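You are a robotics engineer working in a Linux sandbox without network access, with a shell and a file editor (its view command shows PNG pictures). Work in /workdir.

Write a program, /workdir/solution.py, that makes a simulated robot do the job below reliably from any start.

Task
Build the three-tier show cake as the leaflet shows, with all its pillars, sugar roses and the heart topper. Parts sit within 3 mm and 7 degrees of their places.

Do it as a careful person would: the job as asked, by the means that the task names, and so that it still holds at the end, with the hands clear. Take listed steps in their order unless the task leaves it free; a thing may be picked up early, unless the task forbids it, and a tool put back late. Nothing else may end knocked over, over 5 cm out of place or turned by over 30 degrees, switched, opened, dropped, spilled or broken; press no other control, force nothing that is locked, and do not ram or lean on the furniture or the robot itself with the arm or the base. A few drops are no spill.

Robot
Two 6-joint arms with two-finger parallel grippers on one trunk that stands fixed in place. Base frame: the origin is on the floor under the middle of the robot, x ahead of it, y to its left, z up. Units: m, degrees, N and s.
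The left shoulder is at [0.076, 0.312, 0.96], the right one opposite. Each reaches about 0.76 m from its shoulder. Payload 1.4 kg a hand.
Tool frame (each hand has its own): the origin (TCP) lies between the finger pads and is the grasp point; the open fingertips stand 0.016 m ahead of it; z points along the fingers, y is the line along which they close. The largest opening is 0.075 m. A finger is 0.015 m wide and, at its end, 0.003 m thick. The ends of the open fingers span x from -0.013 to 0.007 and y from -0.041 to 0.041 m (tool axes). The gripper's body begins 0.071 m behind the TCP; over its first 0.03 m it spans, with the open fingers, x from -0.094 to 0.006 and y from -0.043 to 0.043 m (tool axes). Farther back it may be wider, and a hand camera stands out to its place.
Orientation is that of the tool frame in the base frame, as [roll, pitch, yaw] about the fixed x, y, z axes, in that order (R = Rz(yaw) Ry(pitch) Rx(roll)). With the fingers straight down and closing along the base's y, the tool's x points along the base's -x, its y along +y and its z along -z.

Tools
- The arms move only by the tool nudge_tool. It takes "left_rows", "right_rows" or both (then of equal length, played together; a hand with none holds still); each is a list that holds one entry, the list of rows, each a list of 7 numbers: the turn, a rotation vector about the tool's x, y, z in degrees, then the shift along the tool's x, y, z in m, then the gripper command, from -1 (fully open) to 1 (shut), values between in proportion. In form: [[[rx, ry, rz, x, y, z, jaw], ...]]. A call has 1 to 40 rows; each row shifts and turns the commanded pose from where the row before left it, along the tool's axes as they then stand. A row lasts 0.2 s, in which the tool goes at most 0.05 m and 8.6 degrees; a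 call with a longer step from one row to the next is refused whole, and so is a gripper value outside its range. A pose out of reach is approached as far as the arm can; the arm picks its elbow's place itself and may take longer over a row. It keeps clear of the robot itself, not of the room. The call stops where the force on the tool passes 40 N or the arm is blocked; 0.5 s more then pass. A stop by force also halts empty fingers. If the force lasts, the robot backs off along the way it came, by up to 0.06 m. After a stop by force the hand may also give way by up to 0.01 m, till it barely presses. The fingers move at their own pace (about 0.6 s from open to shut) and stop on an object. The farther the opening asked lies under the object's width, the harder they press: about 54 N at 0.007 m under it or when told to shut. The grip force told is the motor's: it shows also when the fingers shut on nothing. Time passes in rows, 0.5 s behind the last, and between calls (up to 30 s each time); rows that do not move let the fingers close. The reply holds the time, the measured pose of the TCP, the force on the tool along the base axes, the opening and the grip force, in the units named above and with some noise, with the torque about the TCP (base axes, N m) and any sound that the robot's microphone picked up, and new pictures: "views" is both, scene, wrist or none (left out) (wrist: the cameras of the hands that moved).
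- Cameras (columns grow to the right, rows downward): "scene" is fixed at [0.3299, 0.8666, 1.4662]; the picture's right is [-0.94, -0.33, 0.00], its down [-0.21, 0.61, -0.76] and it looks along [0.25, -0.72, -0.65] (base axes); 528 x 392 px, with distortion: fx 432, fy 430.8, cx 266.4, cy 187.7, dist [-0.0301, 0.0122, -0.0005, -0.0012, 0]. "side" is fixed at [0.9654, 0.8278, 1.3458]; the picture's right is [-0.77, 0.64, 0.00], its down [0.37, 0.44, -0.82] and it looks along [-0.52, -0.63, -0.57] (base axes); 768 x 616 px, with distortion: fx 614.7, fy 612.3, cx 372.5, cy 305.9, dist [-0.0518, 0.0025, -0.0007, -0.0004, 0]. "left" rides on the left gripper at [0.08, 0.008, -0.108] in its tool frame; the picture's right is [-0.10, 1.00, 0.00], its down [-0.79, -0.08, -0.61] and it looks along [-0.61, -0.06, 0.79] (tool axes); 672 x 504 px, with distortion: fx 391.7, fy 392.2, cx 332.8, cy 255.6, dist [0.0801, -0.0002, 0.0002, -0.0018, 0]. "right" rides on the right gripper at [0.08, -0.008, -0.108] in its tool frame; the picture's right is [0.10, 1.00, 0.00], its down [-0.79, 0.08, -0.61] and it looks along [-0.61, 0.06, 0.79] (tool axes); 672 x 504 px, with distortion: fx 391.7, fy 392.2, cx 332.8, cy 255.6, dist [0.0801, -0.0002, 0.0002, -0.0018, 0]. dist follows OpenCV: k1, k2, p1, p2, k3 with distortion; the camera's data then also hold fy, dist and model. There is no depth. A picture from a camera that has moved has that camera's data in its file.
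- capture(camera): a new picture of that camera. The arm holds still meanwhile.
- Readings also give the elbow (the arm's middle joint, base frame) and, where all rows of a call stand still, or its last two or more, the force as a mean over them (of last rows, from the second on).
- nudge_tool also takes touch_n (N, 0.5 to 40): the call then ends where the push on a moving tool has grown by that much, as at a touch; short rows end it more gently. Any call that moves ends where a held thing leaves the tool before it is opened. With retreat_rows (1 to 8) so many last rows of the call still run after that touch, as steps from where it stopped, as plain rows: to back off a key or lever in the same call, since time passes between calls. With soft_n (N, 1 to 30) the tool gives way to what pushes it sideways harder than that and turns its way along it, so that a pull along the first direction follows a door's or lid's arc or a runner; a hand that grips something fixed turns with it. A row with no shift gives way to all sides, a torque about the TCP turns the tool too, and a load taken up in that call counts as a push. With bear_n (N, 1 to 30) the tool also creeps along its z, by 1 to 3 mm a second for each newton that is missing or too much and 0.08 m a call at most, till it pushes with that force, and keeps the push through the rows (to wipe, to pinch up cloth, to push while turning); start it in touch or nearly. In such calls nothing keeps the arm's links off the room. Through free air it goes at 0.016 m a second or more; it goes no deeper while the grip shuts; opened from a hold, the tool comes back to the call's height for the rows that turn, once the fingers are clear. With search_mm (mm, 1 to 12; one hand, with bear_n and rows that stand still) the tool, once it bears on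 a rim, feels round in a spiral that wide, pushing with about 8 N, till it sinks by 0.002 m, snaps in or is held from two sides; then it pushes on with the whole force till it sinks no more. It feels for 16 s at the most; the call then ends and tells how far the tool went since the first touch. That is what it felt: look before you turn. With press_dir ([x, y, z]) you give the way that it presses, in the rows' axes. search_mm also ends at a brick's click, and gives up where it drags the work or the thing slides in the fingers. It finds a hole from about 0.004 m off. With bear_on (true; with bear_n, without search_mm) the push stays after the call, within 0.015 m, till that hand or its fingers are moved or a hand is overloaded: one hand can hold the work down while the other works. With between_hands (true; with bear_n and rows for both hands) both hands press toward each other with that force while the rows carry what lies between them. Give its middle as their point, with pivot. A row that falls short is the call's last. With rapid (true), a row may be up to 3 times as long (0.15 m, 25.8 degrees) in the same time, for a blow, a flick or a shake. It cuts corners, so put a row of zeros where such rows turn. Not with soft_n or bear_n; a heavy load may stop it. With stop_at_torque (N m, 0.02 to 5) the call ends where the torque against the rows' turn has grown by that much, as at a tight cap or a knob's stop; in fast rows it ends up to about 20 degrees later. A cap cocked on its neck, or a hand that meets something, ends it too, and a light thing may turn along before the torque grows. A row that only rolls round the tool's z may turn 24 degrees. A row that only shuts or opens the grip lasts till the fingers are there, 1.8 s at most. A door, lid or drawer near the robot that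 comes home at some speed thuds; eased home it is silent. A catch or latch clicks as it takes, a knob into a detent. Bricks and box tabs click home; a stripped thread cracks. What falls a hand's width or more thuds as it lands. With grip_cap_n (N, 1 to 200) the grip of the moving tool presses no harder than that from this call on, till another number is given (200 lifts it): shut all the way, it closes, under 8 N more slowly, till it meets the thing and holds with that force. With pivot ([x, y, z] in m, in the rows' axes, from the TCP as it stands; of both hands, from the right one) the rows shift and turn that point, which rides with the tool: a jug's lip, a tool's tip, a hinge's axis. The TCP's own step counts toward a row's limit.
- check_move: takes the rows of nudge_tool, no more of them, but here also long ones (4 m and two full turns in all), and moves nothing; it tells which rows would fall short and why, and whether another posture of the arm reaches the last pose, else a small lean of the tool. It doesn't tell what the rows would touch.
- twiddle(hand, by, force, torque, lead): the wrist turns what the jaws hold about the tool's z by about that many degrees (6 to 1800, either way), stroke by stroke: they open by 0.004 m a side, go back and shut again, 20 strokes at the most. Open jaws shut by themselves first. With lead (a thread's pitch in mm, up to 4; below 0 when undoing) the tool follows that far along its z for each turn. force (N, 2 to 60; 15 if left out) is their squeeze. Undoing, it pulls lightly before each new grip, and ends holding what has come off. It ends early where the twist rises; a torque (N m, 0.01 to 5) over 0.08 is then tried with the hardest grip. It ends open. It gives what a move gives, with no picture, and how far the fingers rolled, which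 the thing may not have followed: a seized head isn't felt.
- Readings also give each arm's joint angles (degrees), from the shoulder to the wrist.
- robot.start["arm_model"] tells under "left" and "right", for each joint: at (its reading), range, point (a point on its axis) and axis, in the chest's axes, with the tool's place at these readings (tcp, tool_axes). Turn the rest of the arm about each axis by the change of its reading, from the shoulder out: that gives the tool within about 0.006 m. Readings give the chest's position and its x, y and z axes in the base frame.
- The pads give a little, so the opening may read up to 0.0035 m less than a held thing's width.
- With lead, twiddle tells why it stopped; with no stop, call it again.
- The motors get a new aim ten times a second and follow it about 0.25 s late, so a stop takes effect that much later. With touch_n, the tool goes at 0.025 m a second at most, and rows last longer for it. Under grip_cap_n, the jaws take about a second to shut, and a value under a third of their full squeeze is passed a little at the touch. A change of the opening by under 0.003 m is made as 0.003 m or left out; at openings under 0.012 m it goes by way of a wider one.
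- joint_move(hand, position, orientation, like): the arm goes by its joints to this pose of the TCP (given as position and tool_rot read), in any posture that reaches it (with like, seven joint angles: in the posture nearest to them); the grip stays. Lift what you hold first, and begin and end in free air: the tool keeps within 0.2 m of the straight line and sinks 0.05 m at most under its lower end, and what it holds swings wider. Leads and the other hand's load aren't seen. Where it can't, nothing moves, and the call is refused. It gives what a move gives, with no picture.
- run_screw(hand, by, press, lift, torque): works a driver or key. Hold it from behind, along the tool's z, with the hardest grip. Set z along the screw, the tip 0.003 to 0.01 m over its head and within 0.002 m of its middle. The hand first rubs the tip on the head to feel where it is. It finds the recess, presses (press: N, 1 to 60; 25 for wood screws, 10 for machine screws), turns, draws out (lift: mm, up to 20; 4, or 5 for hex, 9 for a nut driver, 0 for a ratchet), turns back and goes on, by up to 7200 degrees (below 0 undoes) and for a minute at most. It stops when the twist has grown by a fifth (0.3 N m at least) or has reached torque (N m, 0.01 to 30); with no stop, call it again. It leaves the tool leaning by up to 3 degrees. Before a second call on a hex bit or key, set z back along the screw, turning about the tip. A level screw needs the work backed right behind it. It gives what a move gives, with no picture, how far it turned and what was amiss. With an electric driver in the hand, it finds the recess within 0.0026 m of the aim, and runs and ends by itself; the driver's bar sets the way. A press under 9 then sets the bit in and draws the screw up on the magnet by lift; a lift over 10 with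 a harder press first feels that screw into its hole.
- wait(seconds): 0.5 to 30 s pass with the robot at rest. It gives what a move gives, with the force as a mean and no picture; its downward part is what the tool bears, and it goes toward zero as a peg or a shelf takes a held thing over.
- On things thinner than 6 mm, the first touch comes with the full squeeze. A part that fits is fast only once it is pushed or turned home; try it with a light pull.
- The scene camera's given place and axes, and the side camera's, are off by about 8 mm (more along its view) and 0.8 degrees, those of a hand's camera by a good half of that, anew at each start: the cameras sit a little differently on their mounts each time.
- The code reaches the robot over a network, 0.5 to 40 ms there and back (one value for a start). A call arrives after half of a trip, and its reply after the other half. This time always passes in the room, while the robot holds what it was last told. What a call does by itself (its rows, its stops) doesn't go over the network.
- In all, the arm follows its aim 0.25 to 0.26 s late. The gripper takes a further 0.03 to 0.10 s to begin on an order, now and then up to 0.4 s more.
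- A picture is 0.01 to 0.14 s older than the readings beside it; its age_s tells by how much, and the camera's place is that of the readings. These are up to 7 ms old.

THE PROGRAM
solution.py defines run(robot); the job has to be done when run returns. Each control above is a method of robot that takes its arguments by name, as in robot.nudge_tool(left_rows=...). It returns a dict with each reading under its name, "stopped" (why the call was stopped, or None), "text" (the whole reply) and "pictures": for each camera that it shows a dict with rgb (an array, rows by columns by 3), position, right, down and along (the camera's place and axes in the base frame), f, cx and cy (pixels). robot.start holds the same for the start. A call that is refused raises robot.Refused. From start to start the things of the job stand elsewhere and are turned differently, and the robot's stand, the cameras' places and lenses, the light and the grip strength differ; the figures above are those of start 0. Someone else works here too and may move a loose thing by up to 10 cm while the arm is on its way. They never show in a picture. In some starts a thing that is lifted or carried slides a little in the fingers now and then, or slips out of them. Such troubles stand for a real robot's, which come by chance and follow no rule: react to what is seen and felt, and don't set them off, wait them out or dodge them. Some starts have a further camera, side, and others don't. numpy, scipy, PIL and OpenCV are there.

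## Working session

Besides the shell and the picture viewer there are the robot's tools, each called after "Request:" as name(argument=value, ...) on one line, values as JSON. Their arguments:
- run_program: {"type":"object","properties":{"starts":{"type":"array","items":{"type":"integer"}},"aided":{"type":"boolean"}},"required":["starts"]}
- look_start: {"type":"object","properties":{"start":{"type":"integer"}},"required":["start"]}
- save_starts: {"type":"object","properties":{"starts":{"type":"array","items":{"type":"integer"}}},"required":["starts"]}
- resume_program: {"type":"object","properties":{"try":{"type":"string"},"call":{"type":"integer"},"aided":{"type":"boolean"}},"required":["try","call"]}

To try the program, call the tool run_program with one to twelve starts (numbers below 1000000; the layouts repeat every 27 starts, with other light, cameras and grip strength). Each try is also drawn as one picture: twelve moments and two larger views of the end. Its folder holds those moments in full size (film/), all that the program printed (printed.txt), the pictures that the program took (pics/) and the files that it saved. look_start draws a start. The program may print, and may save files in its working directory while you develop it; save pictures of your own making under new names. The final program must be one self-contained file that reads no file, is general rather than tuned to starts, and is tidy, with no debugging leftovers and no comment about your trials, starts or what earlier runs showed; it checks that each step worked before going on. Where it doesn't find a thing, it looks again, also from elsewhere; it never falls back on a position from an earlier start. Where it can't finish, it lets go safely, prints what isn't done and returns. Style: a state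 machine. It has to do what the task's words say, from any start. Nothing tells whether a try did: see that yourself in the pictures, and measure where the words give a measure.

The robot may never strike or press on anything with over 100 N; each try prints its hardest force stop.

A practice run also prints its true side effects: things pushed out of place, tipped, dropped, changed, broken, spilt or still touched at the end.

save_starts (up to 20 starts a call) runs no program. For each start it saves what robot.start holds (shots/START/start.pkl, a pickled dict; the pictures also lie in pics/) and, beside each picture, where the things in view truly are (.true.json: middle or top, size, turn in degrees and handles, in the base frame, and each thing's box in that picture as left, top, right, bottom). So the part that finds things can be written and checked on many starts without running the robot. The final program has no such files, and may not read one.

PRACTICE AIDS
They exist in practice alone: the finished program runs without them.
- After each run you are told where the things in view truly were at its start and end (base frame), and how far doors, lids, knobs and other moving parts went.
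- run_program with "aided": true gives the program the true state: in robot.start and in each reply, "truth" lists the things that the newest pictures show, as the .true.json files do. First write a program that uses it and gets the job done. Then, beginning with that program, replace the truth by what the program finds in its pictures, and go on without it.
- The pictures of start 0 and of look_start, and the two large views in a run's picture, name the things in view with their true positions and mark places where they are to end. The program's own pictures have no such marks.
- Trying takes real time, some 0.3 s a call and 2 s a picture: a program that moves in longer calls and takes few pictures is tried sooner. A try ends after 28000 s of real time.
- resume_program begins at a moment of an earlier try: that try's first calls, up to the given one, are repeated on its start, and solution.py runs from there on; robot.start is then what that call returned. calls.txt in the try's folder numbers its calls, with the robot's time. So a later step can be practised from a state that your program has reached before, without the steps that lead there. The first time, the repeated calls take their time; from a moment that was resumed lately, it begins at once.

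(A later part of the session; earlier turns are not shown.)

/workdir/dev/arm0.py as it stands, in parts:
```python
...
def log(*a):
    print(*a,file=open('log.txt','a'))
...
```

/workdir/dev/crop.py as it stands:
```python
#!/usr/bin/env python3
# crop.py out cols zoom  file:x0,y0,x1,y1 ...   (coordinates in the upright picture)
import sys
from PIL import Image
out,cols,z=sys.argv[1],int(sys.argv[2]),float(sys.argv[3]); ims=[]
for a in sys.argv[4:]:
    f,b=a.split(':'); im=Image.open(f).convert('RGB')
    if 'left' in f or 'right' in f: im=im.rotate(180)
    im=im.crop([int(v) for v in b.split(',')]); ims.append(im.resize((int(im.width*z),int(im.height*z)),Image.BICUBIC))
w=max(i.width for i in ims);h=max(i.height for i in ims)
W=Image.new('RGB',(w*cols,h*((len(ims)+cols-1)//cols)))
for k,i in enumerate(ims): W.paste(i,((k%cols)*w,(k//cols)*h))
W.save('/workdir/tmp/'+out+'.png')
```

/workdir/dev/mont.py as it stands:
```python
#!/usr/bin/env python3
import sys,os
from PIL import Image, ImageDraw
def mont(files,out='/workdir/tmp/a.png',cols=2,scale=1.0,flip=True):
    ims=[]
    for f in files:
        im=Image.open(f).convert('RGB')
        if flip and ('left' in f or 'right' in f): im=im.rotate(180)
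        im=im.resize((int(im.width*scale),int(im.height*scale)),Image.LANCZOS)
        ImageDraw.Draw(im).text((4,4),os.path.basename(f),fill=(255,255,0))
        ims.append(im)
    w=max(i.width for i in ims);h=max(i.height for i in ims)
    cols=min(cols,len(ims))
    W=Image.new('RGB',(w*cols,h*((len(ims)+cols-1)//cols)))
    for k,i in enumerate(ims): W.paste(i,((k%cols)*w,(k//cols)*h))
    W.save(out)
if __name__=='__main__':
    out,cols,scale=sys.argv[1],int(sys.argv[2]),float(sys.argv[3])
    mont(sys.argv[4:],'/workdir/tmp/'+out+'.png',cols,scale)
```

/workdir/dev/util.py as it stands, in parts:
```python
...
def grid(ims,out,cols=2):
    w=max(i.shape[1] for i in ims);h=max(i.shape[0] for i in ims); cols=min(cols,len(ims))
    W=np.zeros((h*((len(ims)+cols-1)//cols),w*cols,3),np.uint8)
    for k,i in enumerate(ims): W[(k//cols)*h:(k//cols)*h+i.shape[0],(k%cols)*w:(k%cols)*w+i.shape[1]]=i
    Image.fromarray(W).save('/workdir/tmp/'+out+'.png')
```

View /workdir/tmp/a.png

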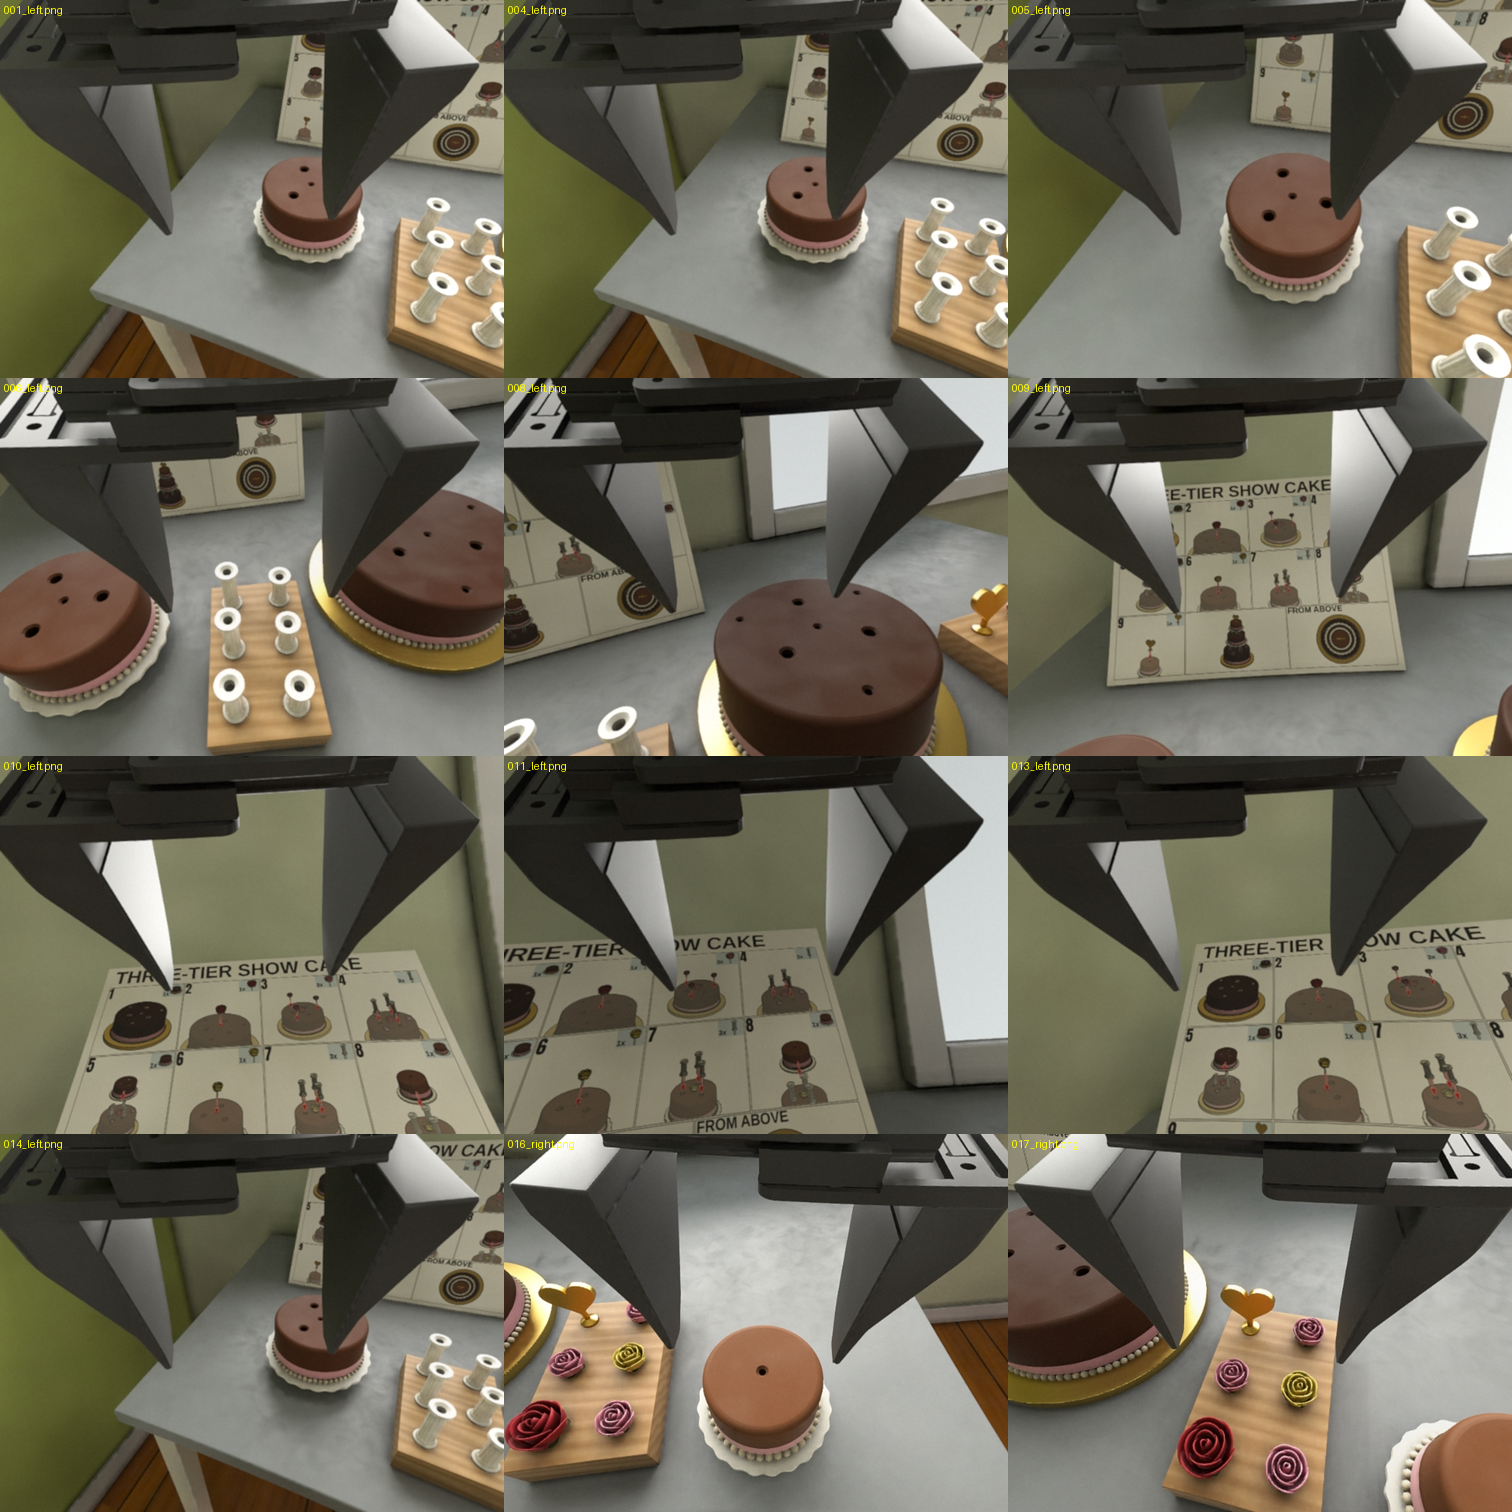

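View /workdir/tmp/b.png

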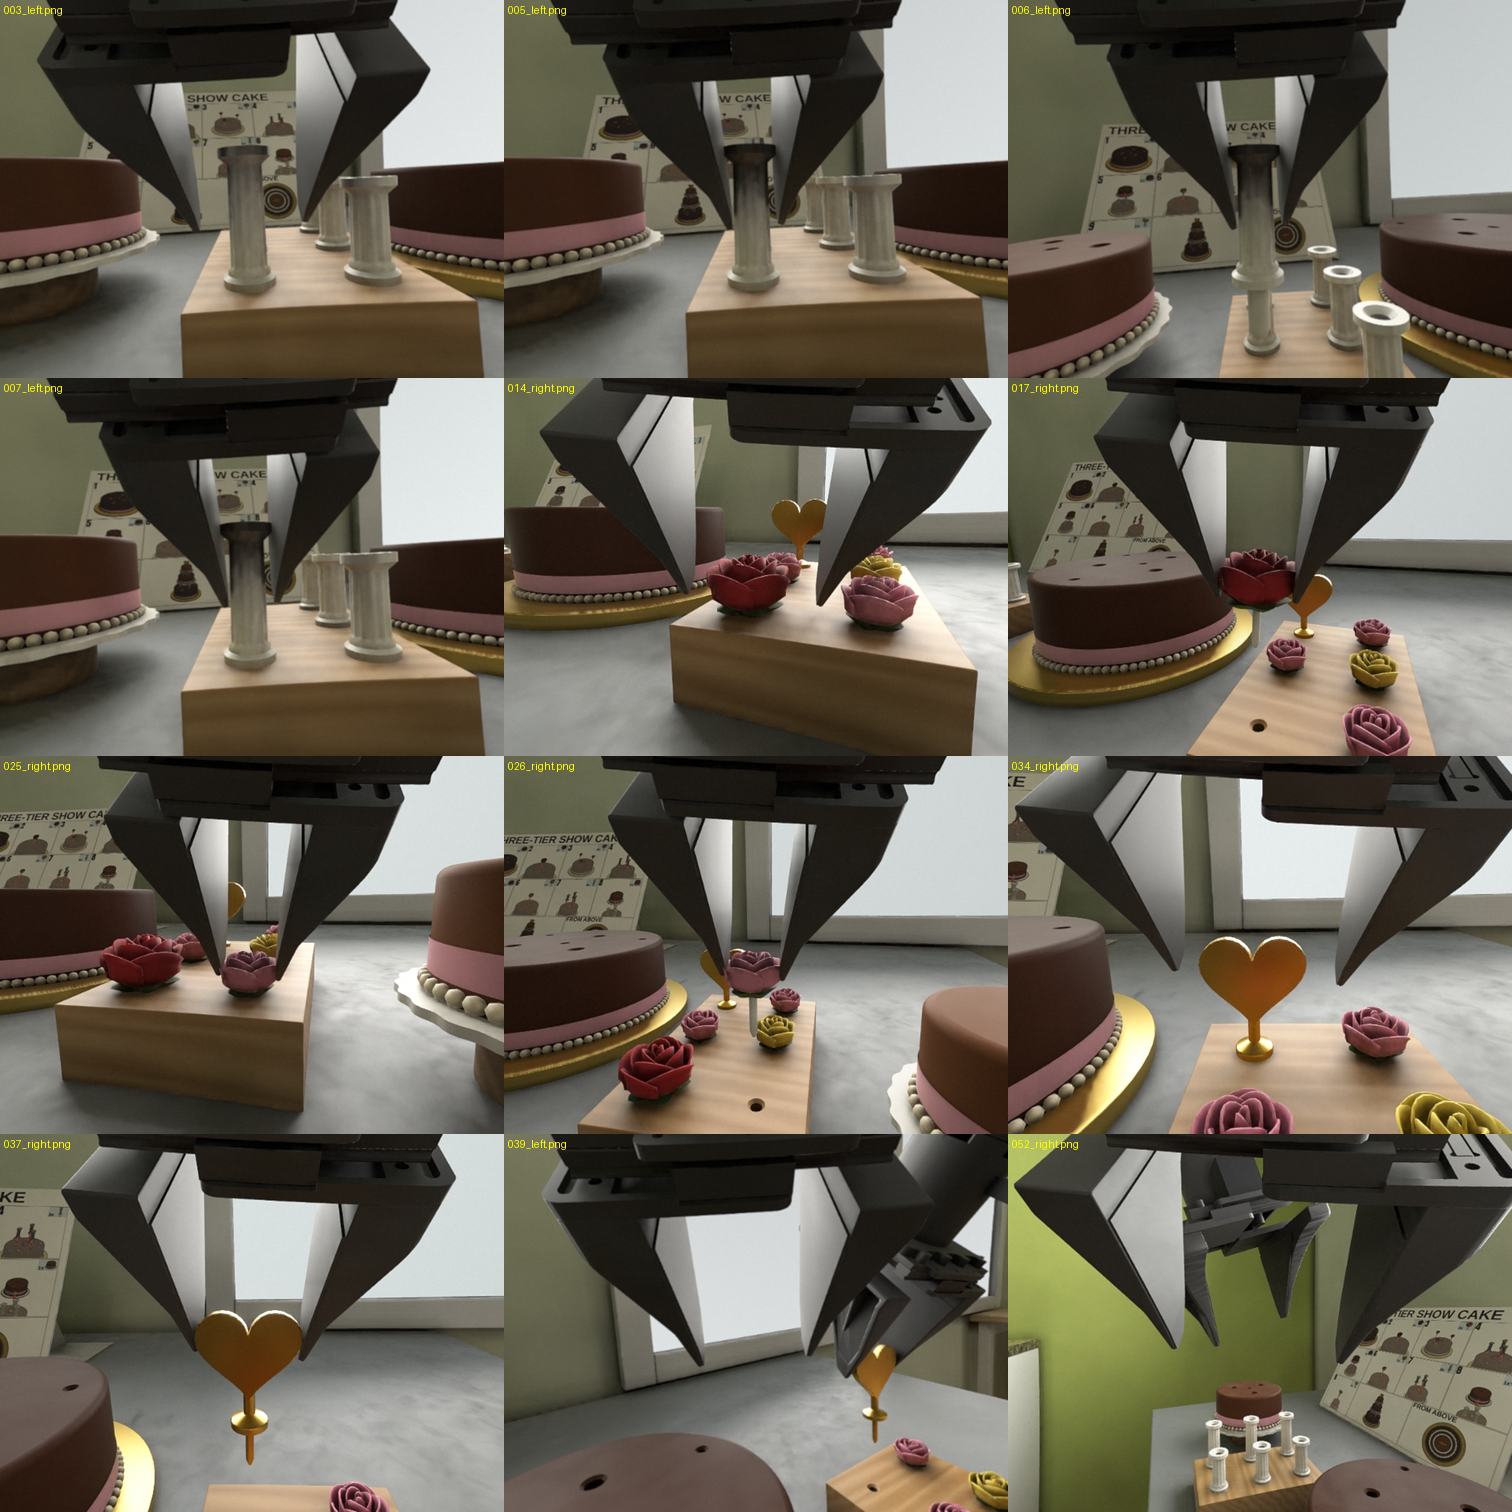

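```bash
cd /workdir && python3 dev/mont.py a 2 1.0 runs/007_start0/pics/{049_right,052_right,054_right,057_right}.png && cat dev/e4.py && python3 - <<'E'
import pickle,numpy as np
s=pickle.load(open('shots/0/start.pkl','rb'))
for k,v in s['arm_model']['left'].items(): print(k,v)
print(list(s.keys()))
E
```

```text
def run(robot):
    np.set_printoptions(suppress=True,linewidth=200)
    L=Arm(robot,'left'); R=Arm(robot,'right')
    def jaw(a,j,**kw):
        a.jaw=j; r=a.call([[0,0,0,0,0,0,j]]*3,**kw); a.report('jaw'); 
    def lift(a,p,tilt,ahead,cap,dh=0,op=-.3):
        G=a.at(p,tilt,0,dh); G[:3,3]-=G[:3,2]*ahead
        U=G.copy(); U[2,3]+=.07
        a.jaw=op; a.go(U,tag='over'); a.go(G,.01,tag='down',views='wrist')
        jaw(a,1,grip_cap_n=cap,views='wrist')
        a.go(U,.01,tag='lift',views='wrist')
        return G,U
    def back(a,G,U):
        a.go(G,.004,tag='back',views='wrist',touch_n=8); log(a.r['text'][-300:]); a.cmd=a.read() if a.r['stopped'] else a.cmd
        jaw(a,-.3,views='wrist'); a.go(U,.01,tag='up')
    L.go(L.at([.36,.36,.95],30))
    G,U=lift(L,[.469,.271,.808],50,.002,30); back(L,G,U)
    R.go(R.at([.36,-.3,.95],30))
    G,U=lift(R,[.472,-.157,.790],42,.007,15,op=-.6); back(R,G,U)
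    G,U=lift(R,[.472,-.213,.789],42,.008,60); back(R,G,U)
    R.go(R.at([.5,-.17,.92],30))
    G,U=lift(R,[.588,-.157,.820],40,.004,15,dh=-15,op=-1); 
    L.go(L.at([.4,.2,.98],20)); L.go(L.at([.56,-.03,.92],45),views='wrist')
    L.go(L.at([.4,.2,.98],20));
    back(R,G,U)
    # one hand seen by the other
    R.jaw=-1;L.jaw=-1
    R.go(R.at([.42,-.2,1.0],30))
    L.go(pose(tool_rot(-20,20),[.48,.12,1.0]))
    R.go(pose(tool_rot(70,50),[.44,-.03,1.0]),views='wrist')
    L.go(pose(tool_rot(-20,20,70),[.48,.12,1.0])); R.look()
    L.go(pose(tool_rot(-20,20,-80),[.48,.12,1.0])); R.look()
    L.go(pose(tool_rot(-20,20,-20),[.48,.12,1.0])); R.look()
    save()
at [-36.26, 4.64, 0.0, 97.64, 76.93, 90.54, -36.11]
range [[-148.0, 173.0], [-88.0, 118.0], [0.0, 0.0], [2.0, 175.0], [-88.0, 88.0], [2.0, 178.0], [-118.0, 118.0]]
point [[0.06, 0.3, -0.0409], [0.0761, 0.3118, 0.0], [0.0761, 0.3118, 0.0], [0.0934, 0.3244, 0.2631], [0.2967, 0.4736, 0.2697], [0.3293, 0.4976, 0.1962], [0.2977, 0.4748, 0.1604]]
axis [[0.0, 0.0, -1.0], [-0.5915, 0.8063, 0.0], [0.0, 0.0, 0.0], [-0.5915, 0.8063, 0.0], [-0.5915, 0.8063, 0.0], [0.8062, 0.5915, 0.0138], [-0.0055, -0.0158, 0.9999]]
slides [False, False, False, False, False, False, False]
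tcp [0.2544, 0.4767, 0.0291]
tool_axes [[-1.0, -0.0028, -0.0056], [-0.0029, 0.9999, 0.0158], [0.0055, 0.0158, -0.9999]]
['stopped', 'text', 'clock', 'left_position', 'left_tool_rot', 'left_contact_force', 'left_ft_torque', 'left_finger_gap', 'left_grip_force', 'left_joint angles', 'left_elbow', 'right_position', 'right_tool_rot', 'right_contact_force', 'right_ft_torque', 'right_finger_gap', 'right_grip_force', 'right_joint angles', 'right_elbow', 'chest position', 'chest axes', 'pictures', 'arm_model']
```

View /workdir/tmp/a.png

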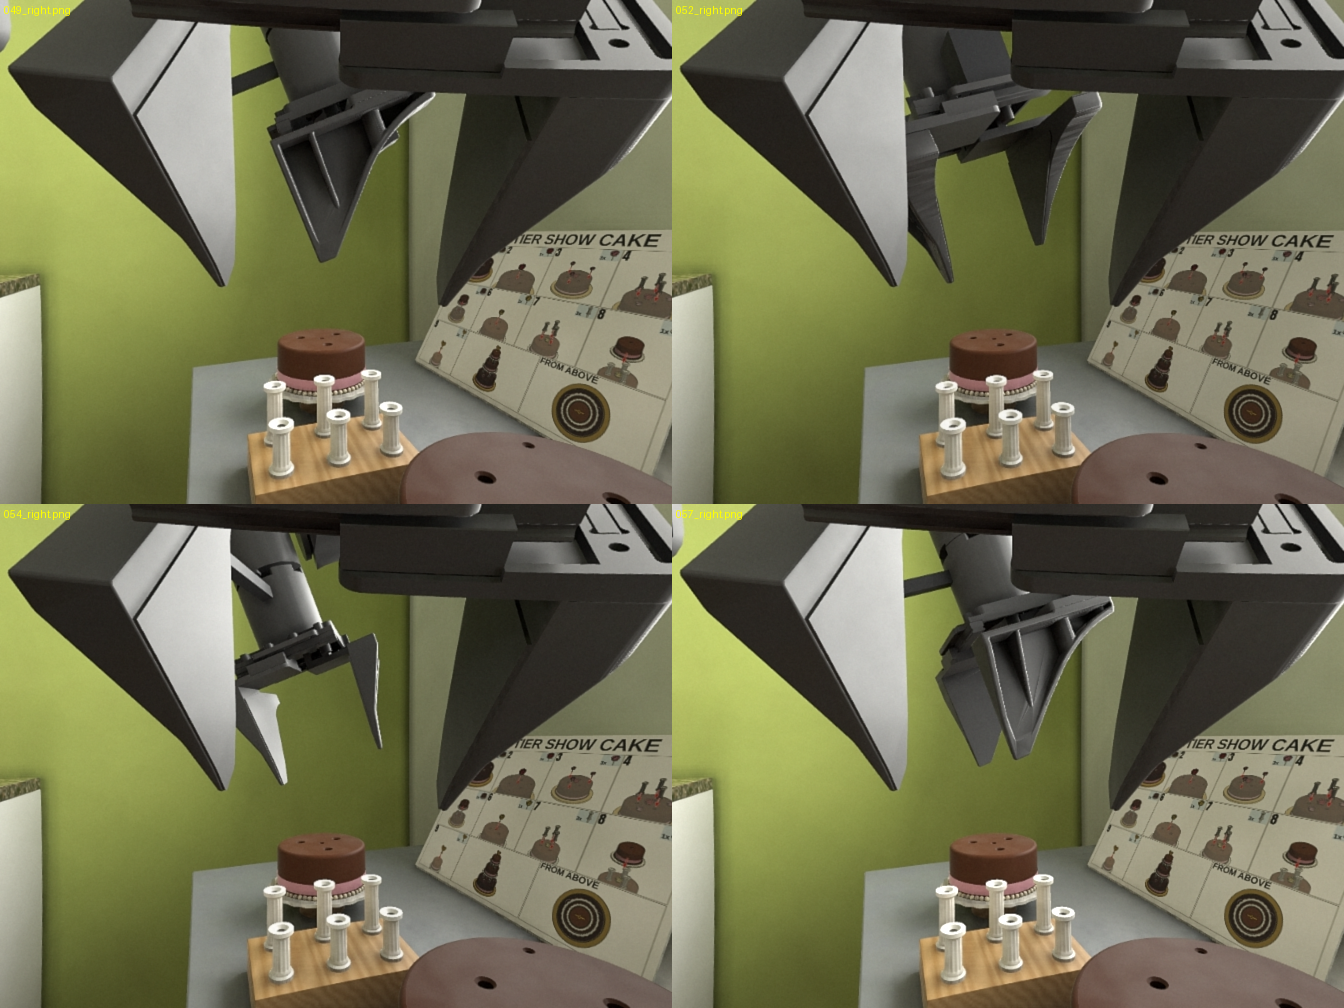

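```bash
cd /workdir && python3 dev/crop.py a 3 2.2 runs/007_start0/pics/003_left.png:0,180,230,420 runs/007_start0/pics/003_left.png:260,170,490,410 runs/007_start0/pics/006_left.png:250,230,480,490  runs/007_start0/pics/014_right.png:0,140,230,380 runs/007_start0/pics/025_right.png:442,110,672,480 runs/007_start0/pics/037_right.png:220,210,450,460 && python3 dev/mont.py b 3 0.75 runs/005_start0/pics/{002_left,003_left,005_left,006_left,060_left,061_left,062_left,063_right,065_right,066_right,067_right,068_right}.png
```

```text
(no output)
```

View /workdir/tmp/a.png

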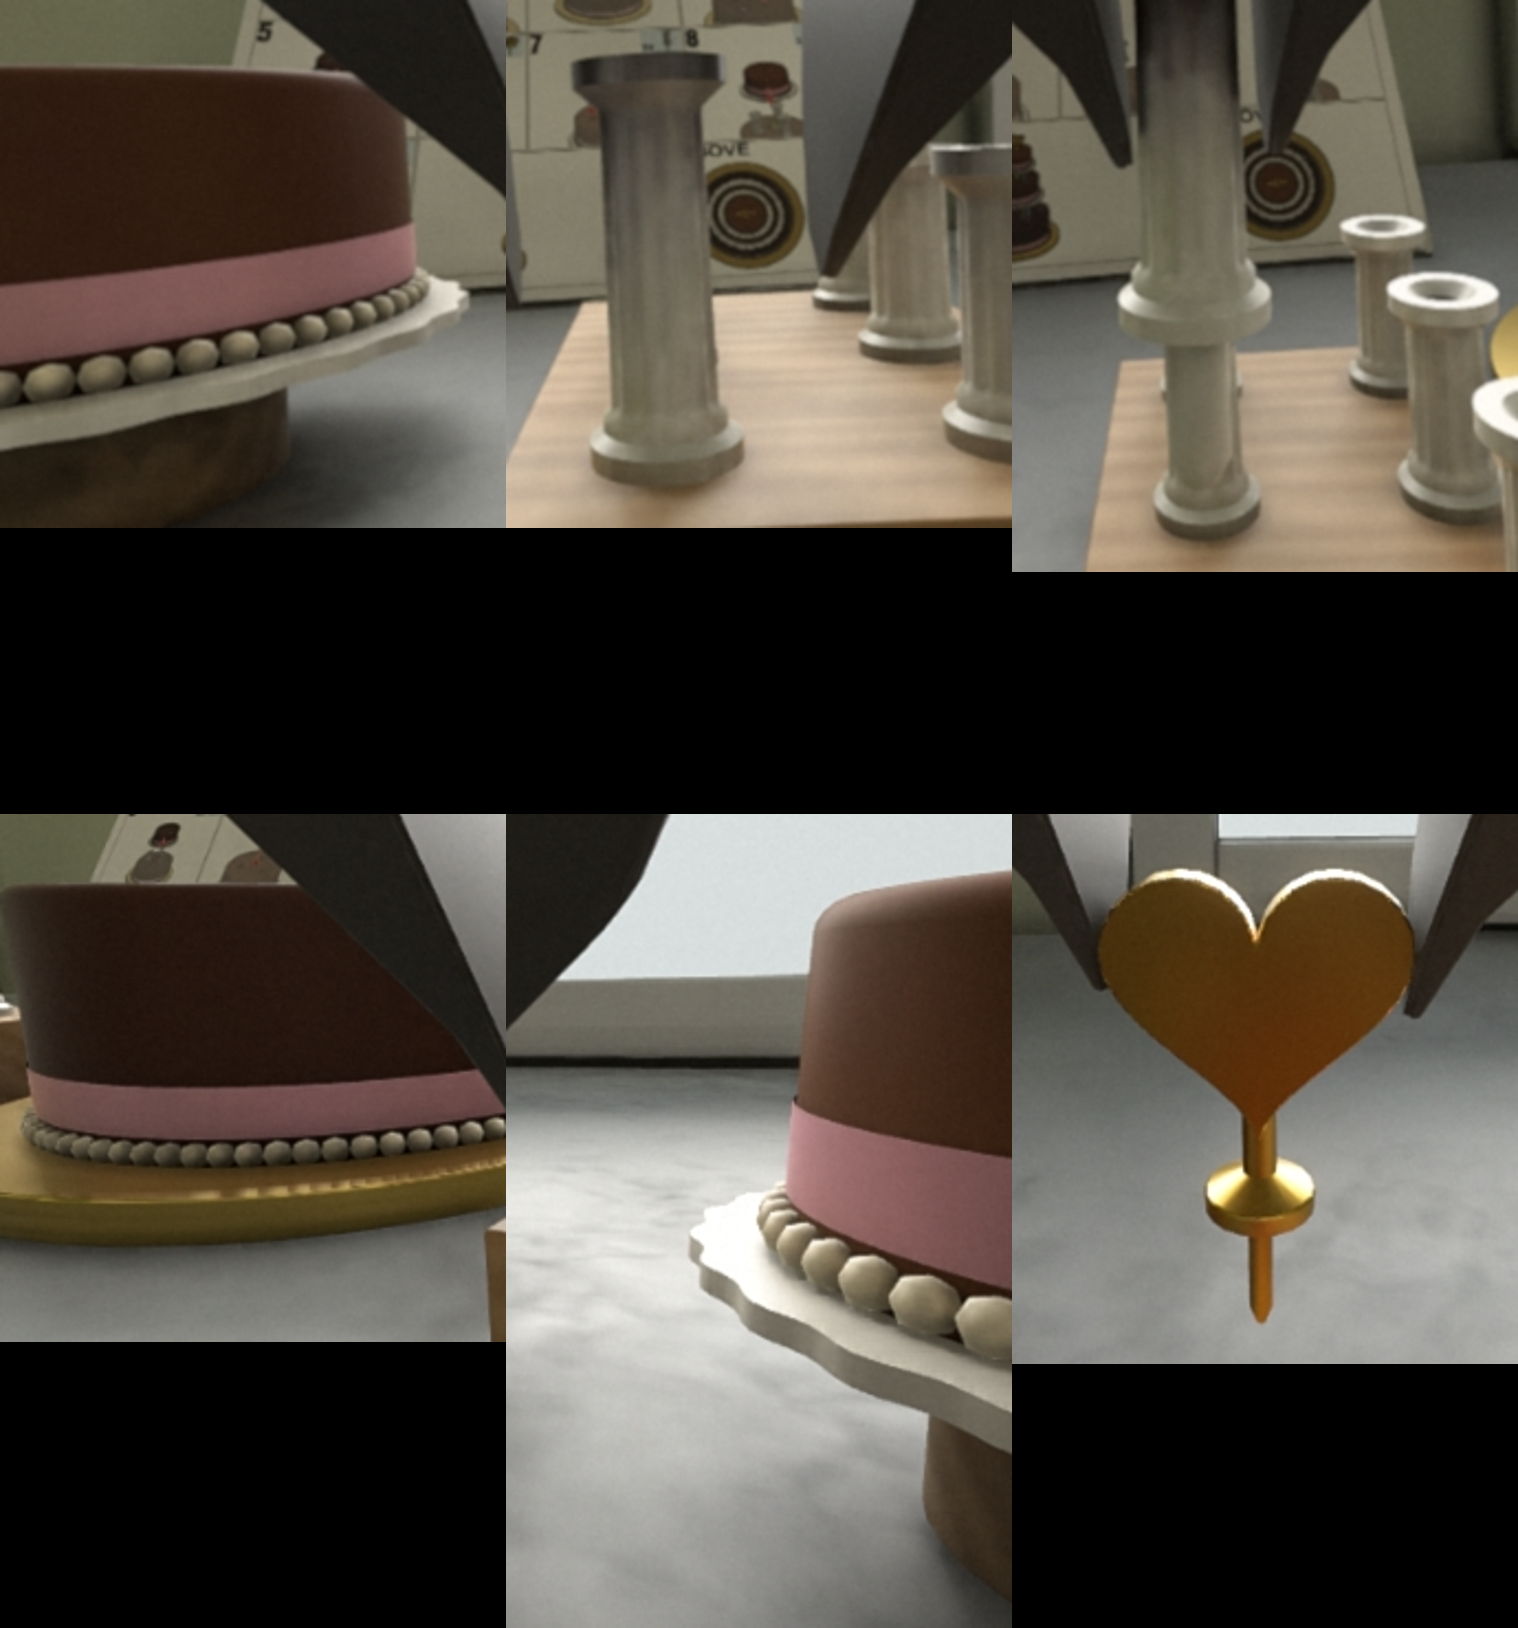

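View /workdir/tmp/b.png

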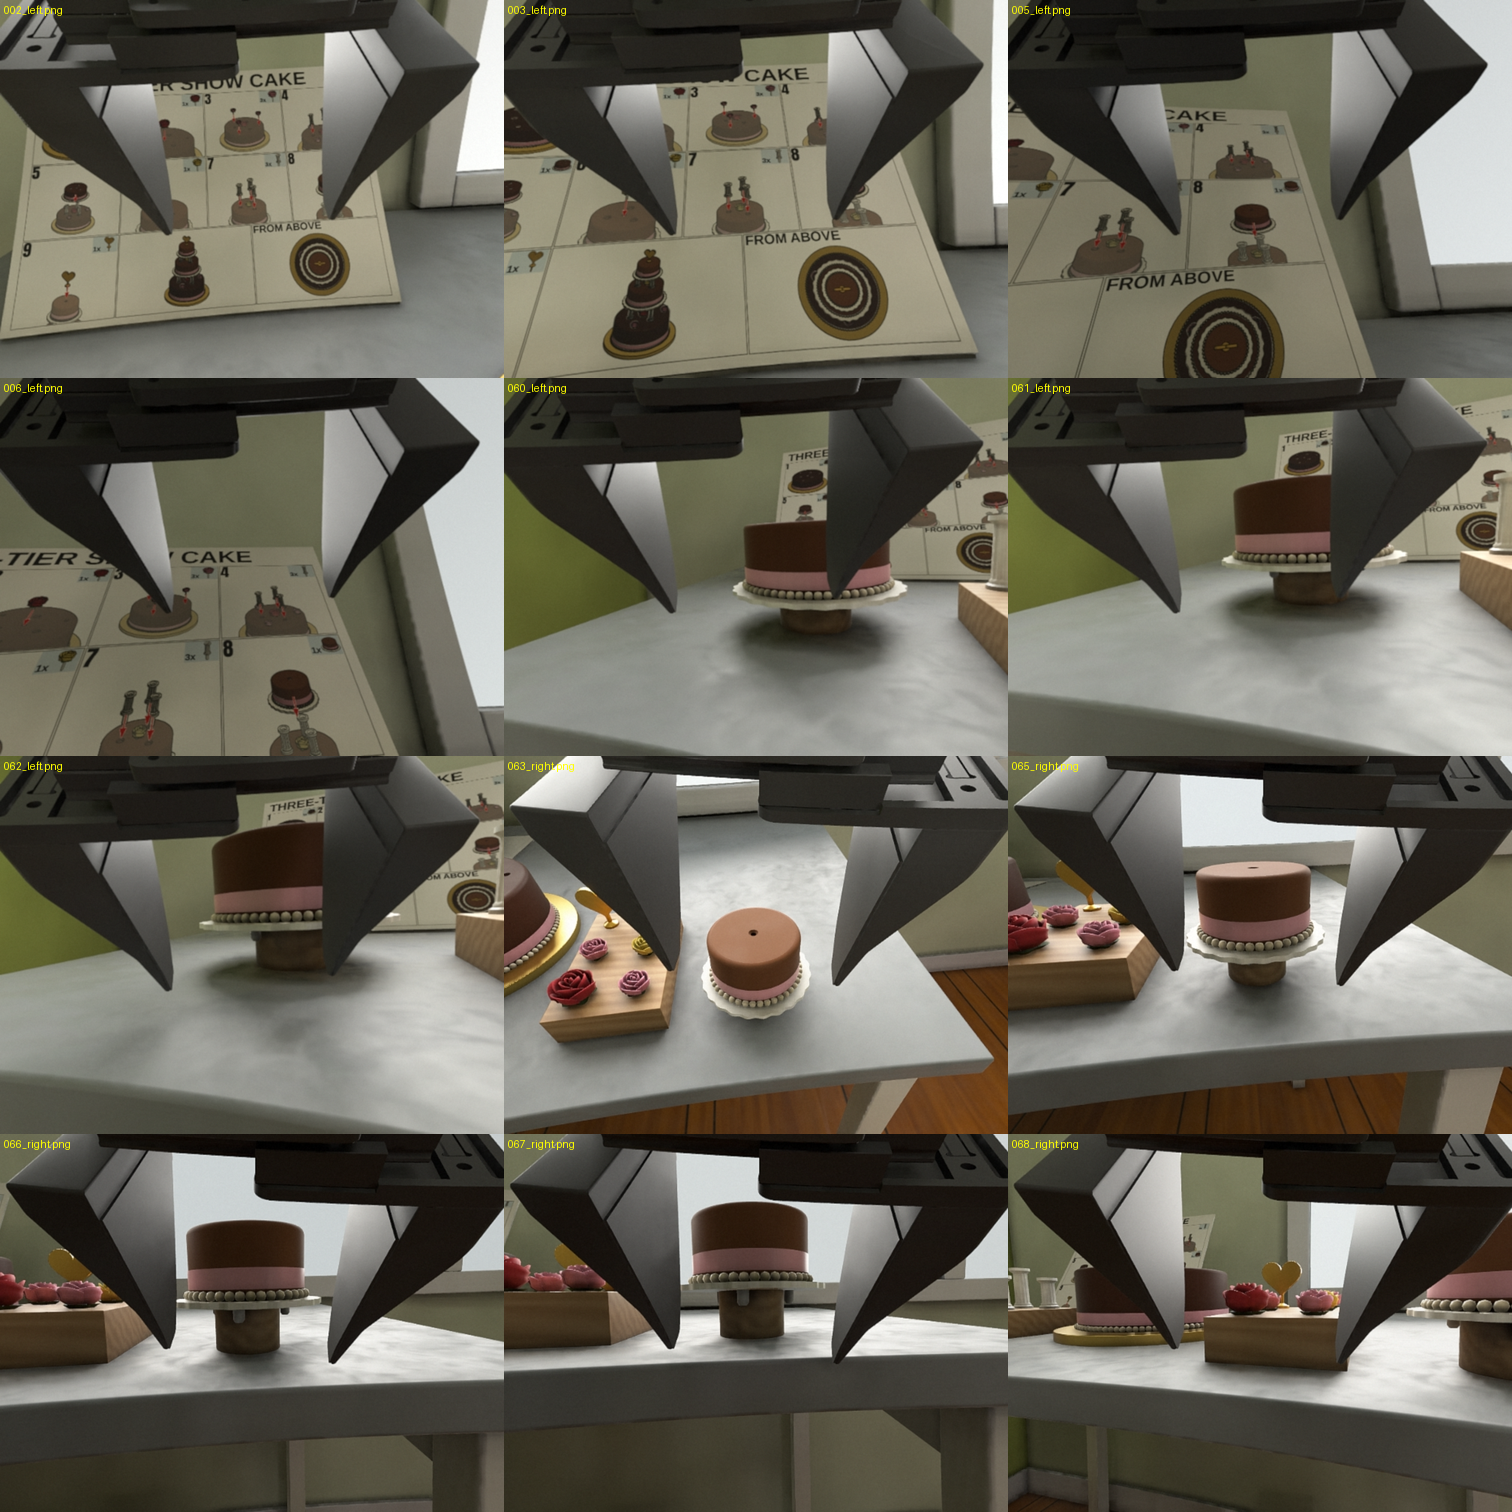

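```bash
cd /workdir && python3 dev/crop.py a 3 4 runs/004_start0/pics/008_left.png:360,310,510,430 runs/004_start0/pics/005_left.png:330,210,450,310 runs/007_start0/pics/039_left.png:90,390,290,490 runs/007_start0/pics/026_right.png:290,290,410,490  runs/004_start0/pics/006_left.png:280,300,430,460 runs/005_start0/pics/067_right.png:250,160,420,280
```

```text
(no output)
```

View /workdir/tmp/a.png

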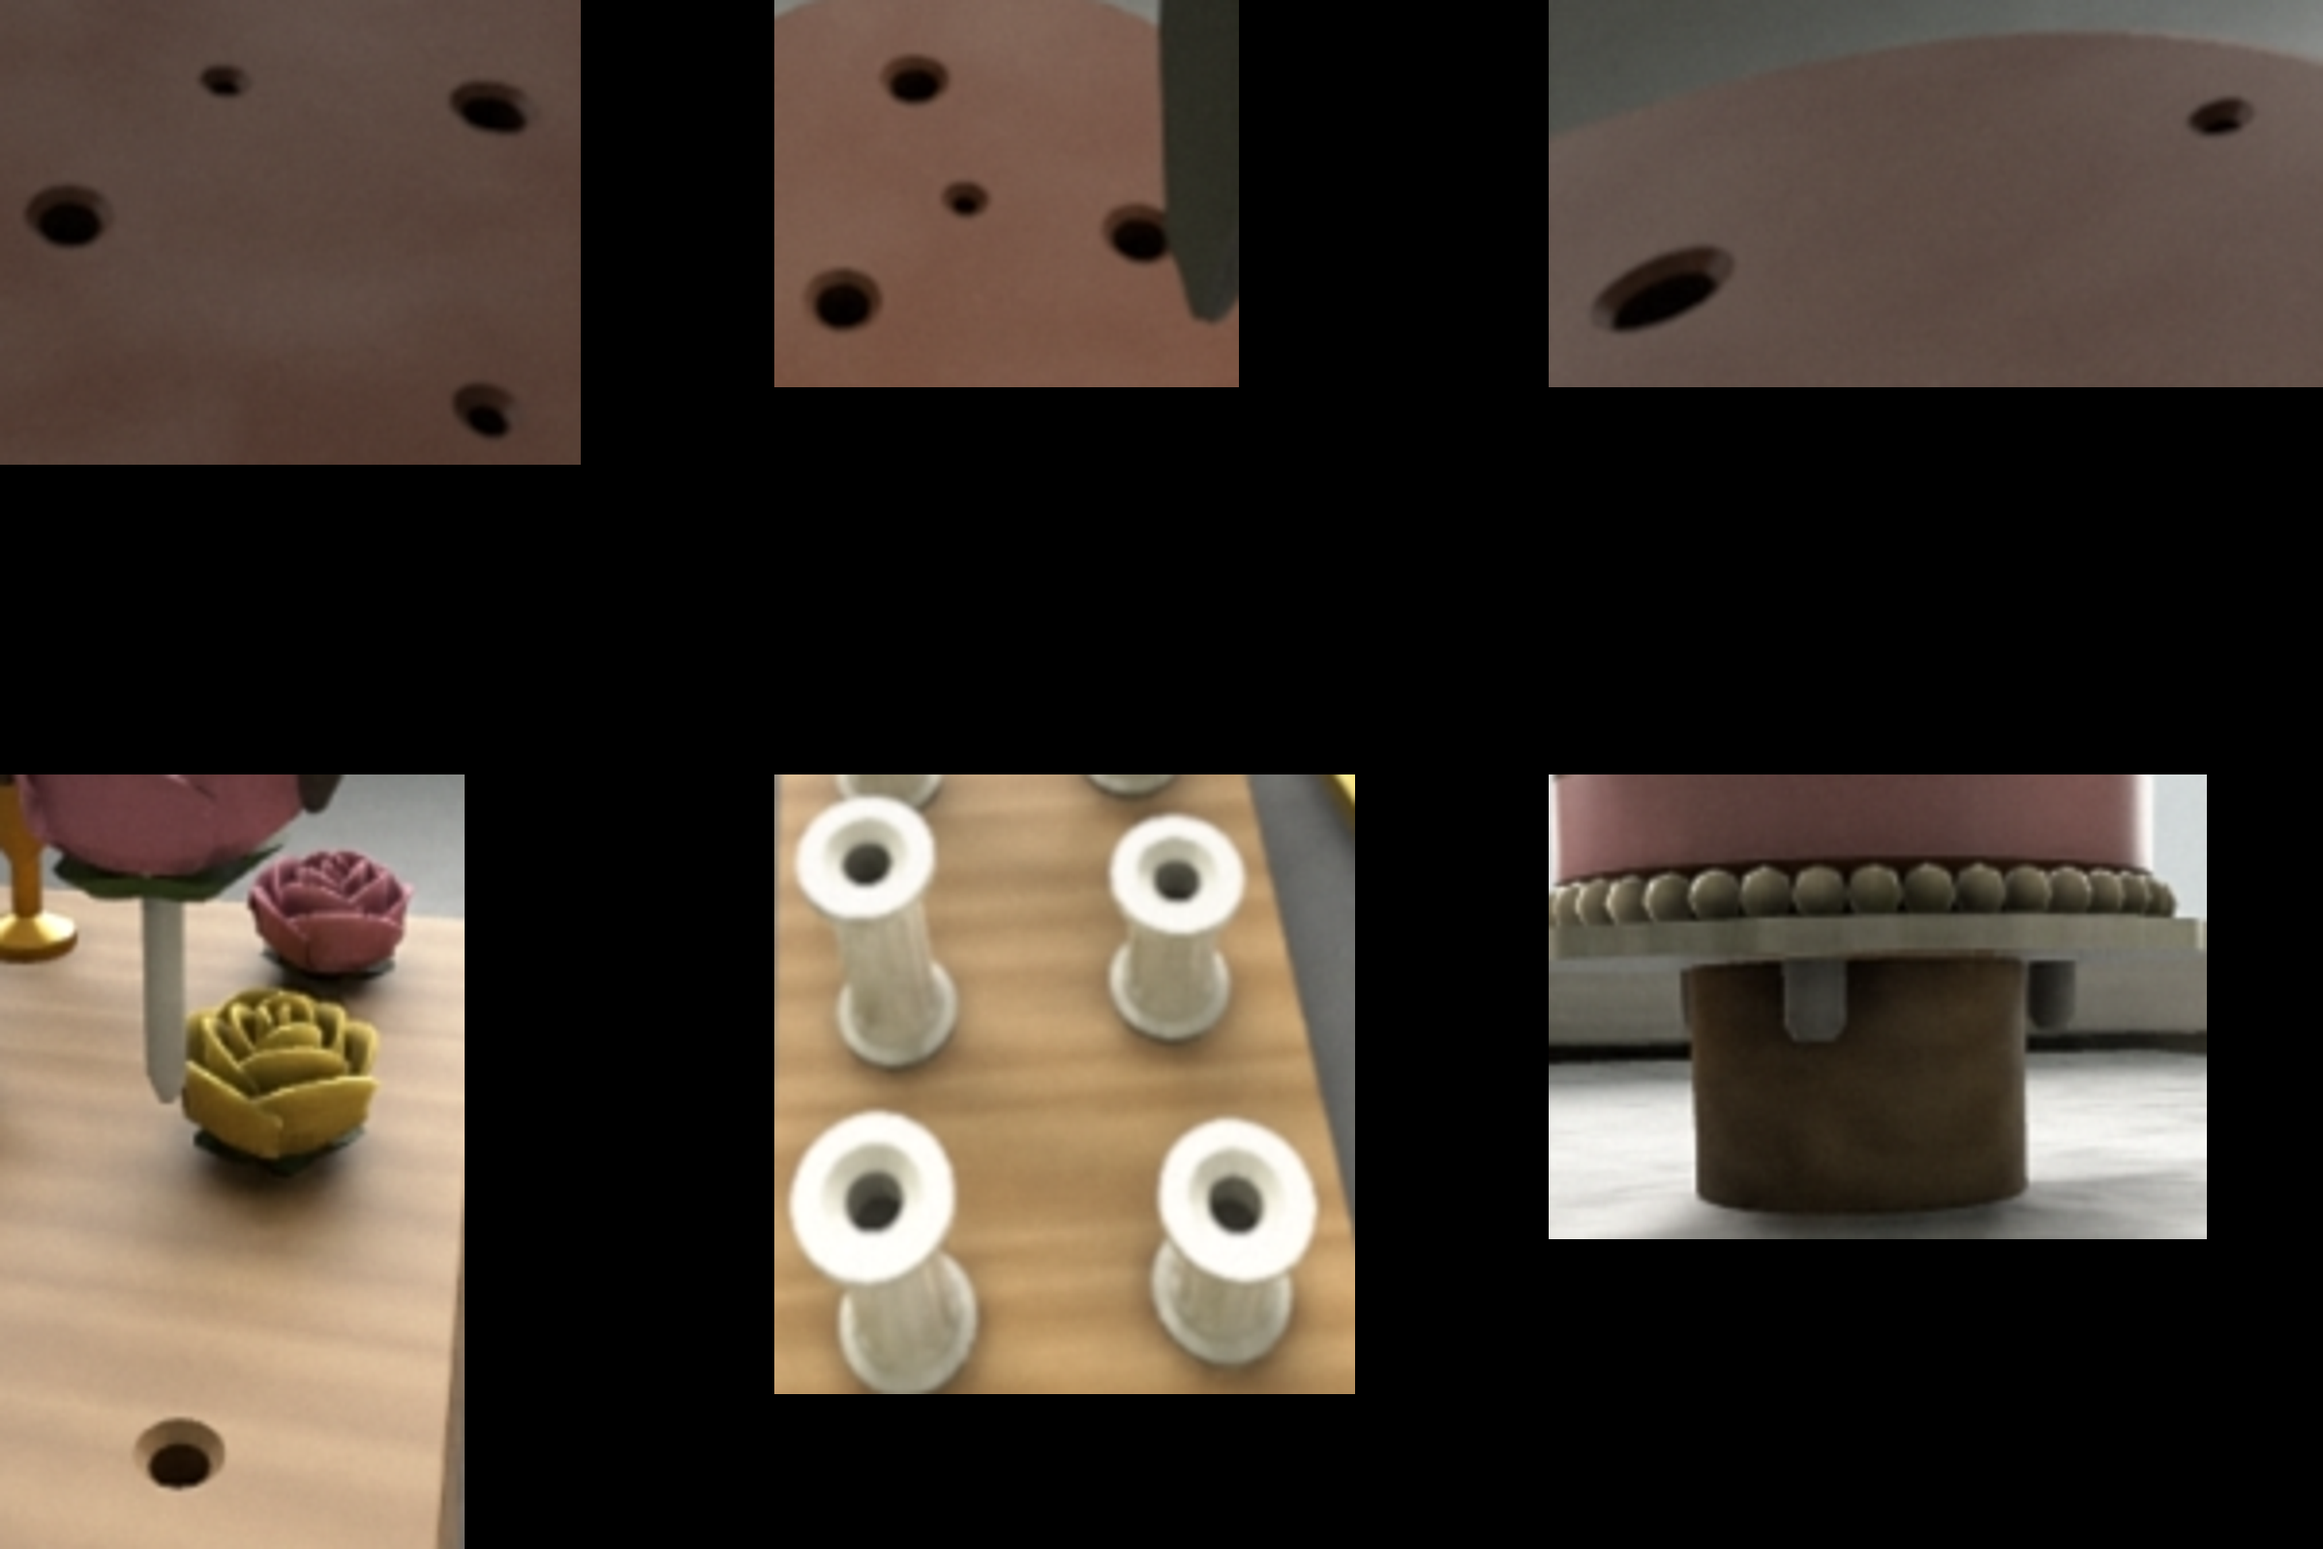

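```bash
cd /workdir && python3 - <<'E'
import sys; sys.path.insert(0,'dev')
from util import *
L=pickle.load(open('runs/006_start1/log.pkl','rb'))
ims=[]
for e in L:
    if e['tag']=='jaw' and e['r'].get('pictures') and e['hand']=='left':
        p=e['r']['pictures']['left']; print(e['r'].get('left_finger_gap'), [k for k in p])
        im=p['rgb'].astype(float)/255
        im=(255*im**0.6).astype(np.uint8).copy()
        for x in range(0,672,50): cv2.line(im,(x,150),(x,156),(255,255,0)); cv2.putText(im,str(x),(x,148),0,.35,(255,255,0))
        for y in range(150,504,50): cv2.line(im,(0,y),(6,y),(255,255,0)); cv2.putText(im,str(y),(8,y+4),0,.35,(255,255,0))
        ims.append(im[130:])
grid(ims[:4],'a',2)
E
cat dev/e3.py
```

```text
None ['position', 'right', 'down', 'along', 'f', 'cx', 'cy', 'fy', 'dist', 'model', 'age_s', 'rgb']
None ['position', 'right', 'down', 'along', 'f', 'cx', 'cy', 'fy', 'dist', 'model', 'age_s', 'rgb']
None ['position', 'right', 'down', 'along', 'f', 'cx', 'cy', 'fy', 'dist', 'model', 'age_s', 'rgb']
None ['position', 'right', 'down', 'along', 'f', 'cx', 'cy', 'fy', 'dist', 'model', 'age_s', 'rgb']
def run(robot):
    np.set_printoptions(suppress=True,linewidth=200)
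    A={h:Arm(robot,h) for h in ['left','right']}
    T={}
    for t in robot.start['truth']: T[t['name']]=np.array(t['centre'])
    rng=np.random.default_rng(int(T['large dummy tier'][0]*1e3))
    pickle.dump({k:v for k,v in robot.start.items() if k!='pictures'},open('start.pkl','wb'))
    for h,a in A.items():
        q0=a.kin.at.copy(); qh=q0.copy(); n=0
        own=T.get('medium dummy tier' if h=='left' else 'small dummy tier',T['large dummy tier'])
        for it in range(4000):
            tgt=T['large dummy tier'] if n%4<3 else own
            if n%8==3: tgt=(own+T['large dummy tier'])/2
            R=tool_rot(a.head(tgt)+rng.uniform(-50,50),rng.uniform(-10,60),rng.uniform(-100,100)*(n%2)+rng.uniform(-15,15))
            C=R@CAM[h][:3,:3]; d=C@np.array([rng.uniform(-.15,.15),-.2,1]); d/=np.linalg.norm(d)
            pc=tgt+[0,0,.02]-d*rng.uniform(.2,.33)
            G=pose(R,pc-R@CAM[h][:3,3])
            if G[2,3]<.88: continue
            q,e=a.kin.ik(G,q0,25)
            if e>1e-4 or (q<a.kin.lo+.1).any() or (q>a.kin.hi-.1).any() or q[2]<.35: continue
            L=np.array([low(a.kin,q0+(q-q0)*s) for s in np.linspace(0,1,8)])
            if L[:,0].min()<.875 or L[:,1].max()>.72 or L[:,2].max()>.62 or L[2:,3].min()<.22: continue
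            a.jgo(q,tag='cal'); a.look('cal'); q0=q; n+=1
            if n==16: break
        q,e=a.kin.ik(a.at([.36,a.kin.pt[0][1]*1.3,1.02],15),q0); a.jgo(q,tag='up')
        a.go(a.at([.45,a.kin.pt[0][1]*1.7,.93],5),tag='fing')
        for j in [-1,0,.9,-1]:
            a.jaw=j; a.call([[0,0,0,0,0,0,j]]); a.report('jaw'); a.look('jaw')
        a.jgo(qh,tag='home')
    save()
```

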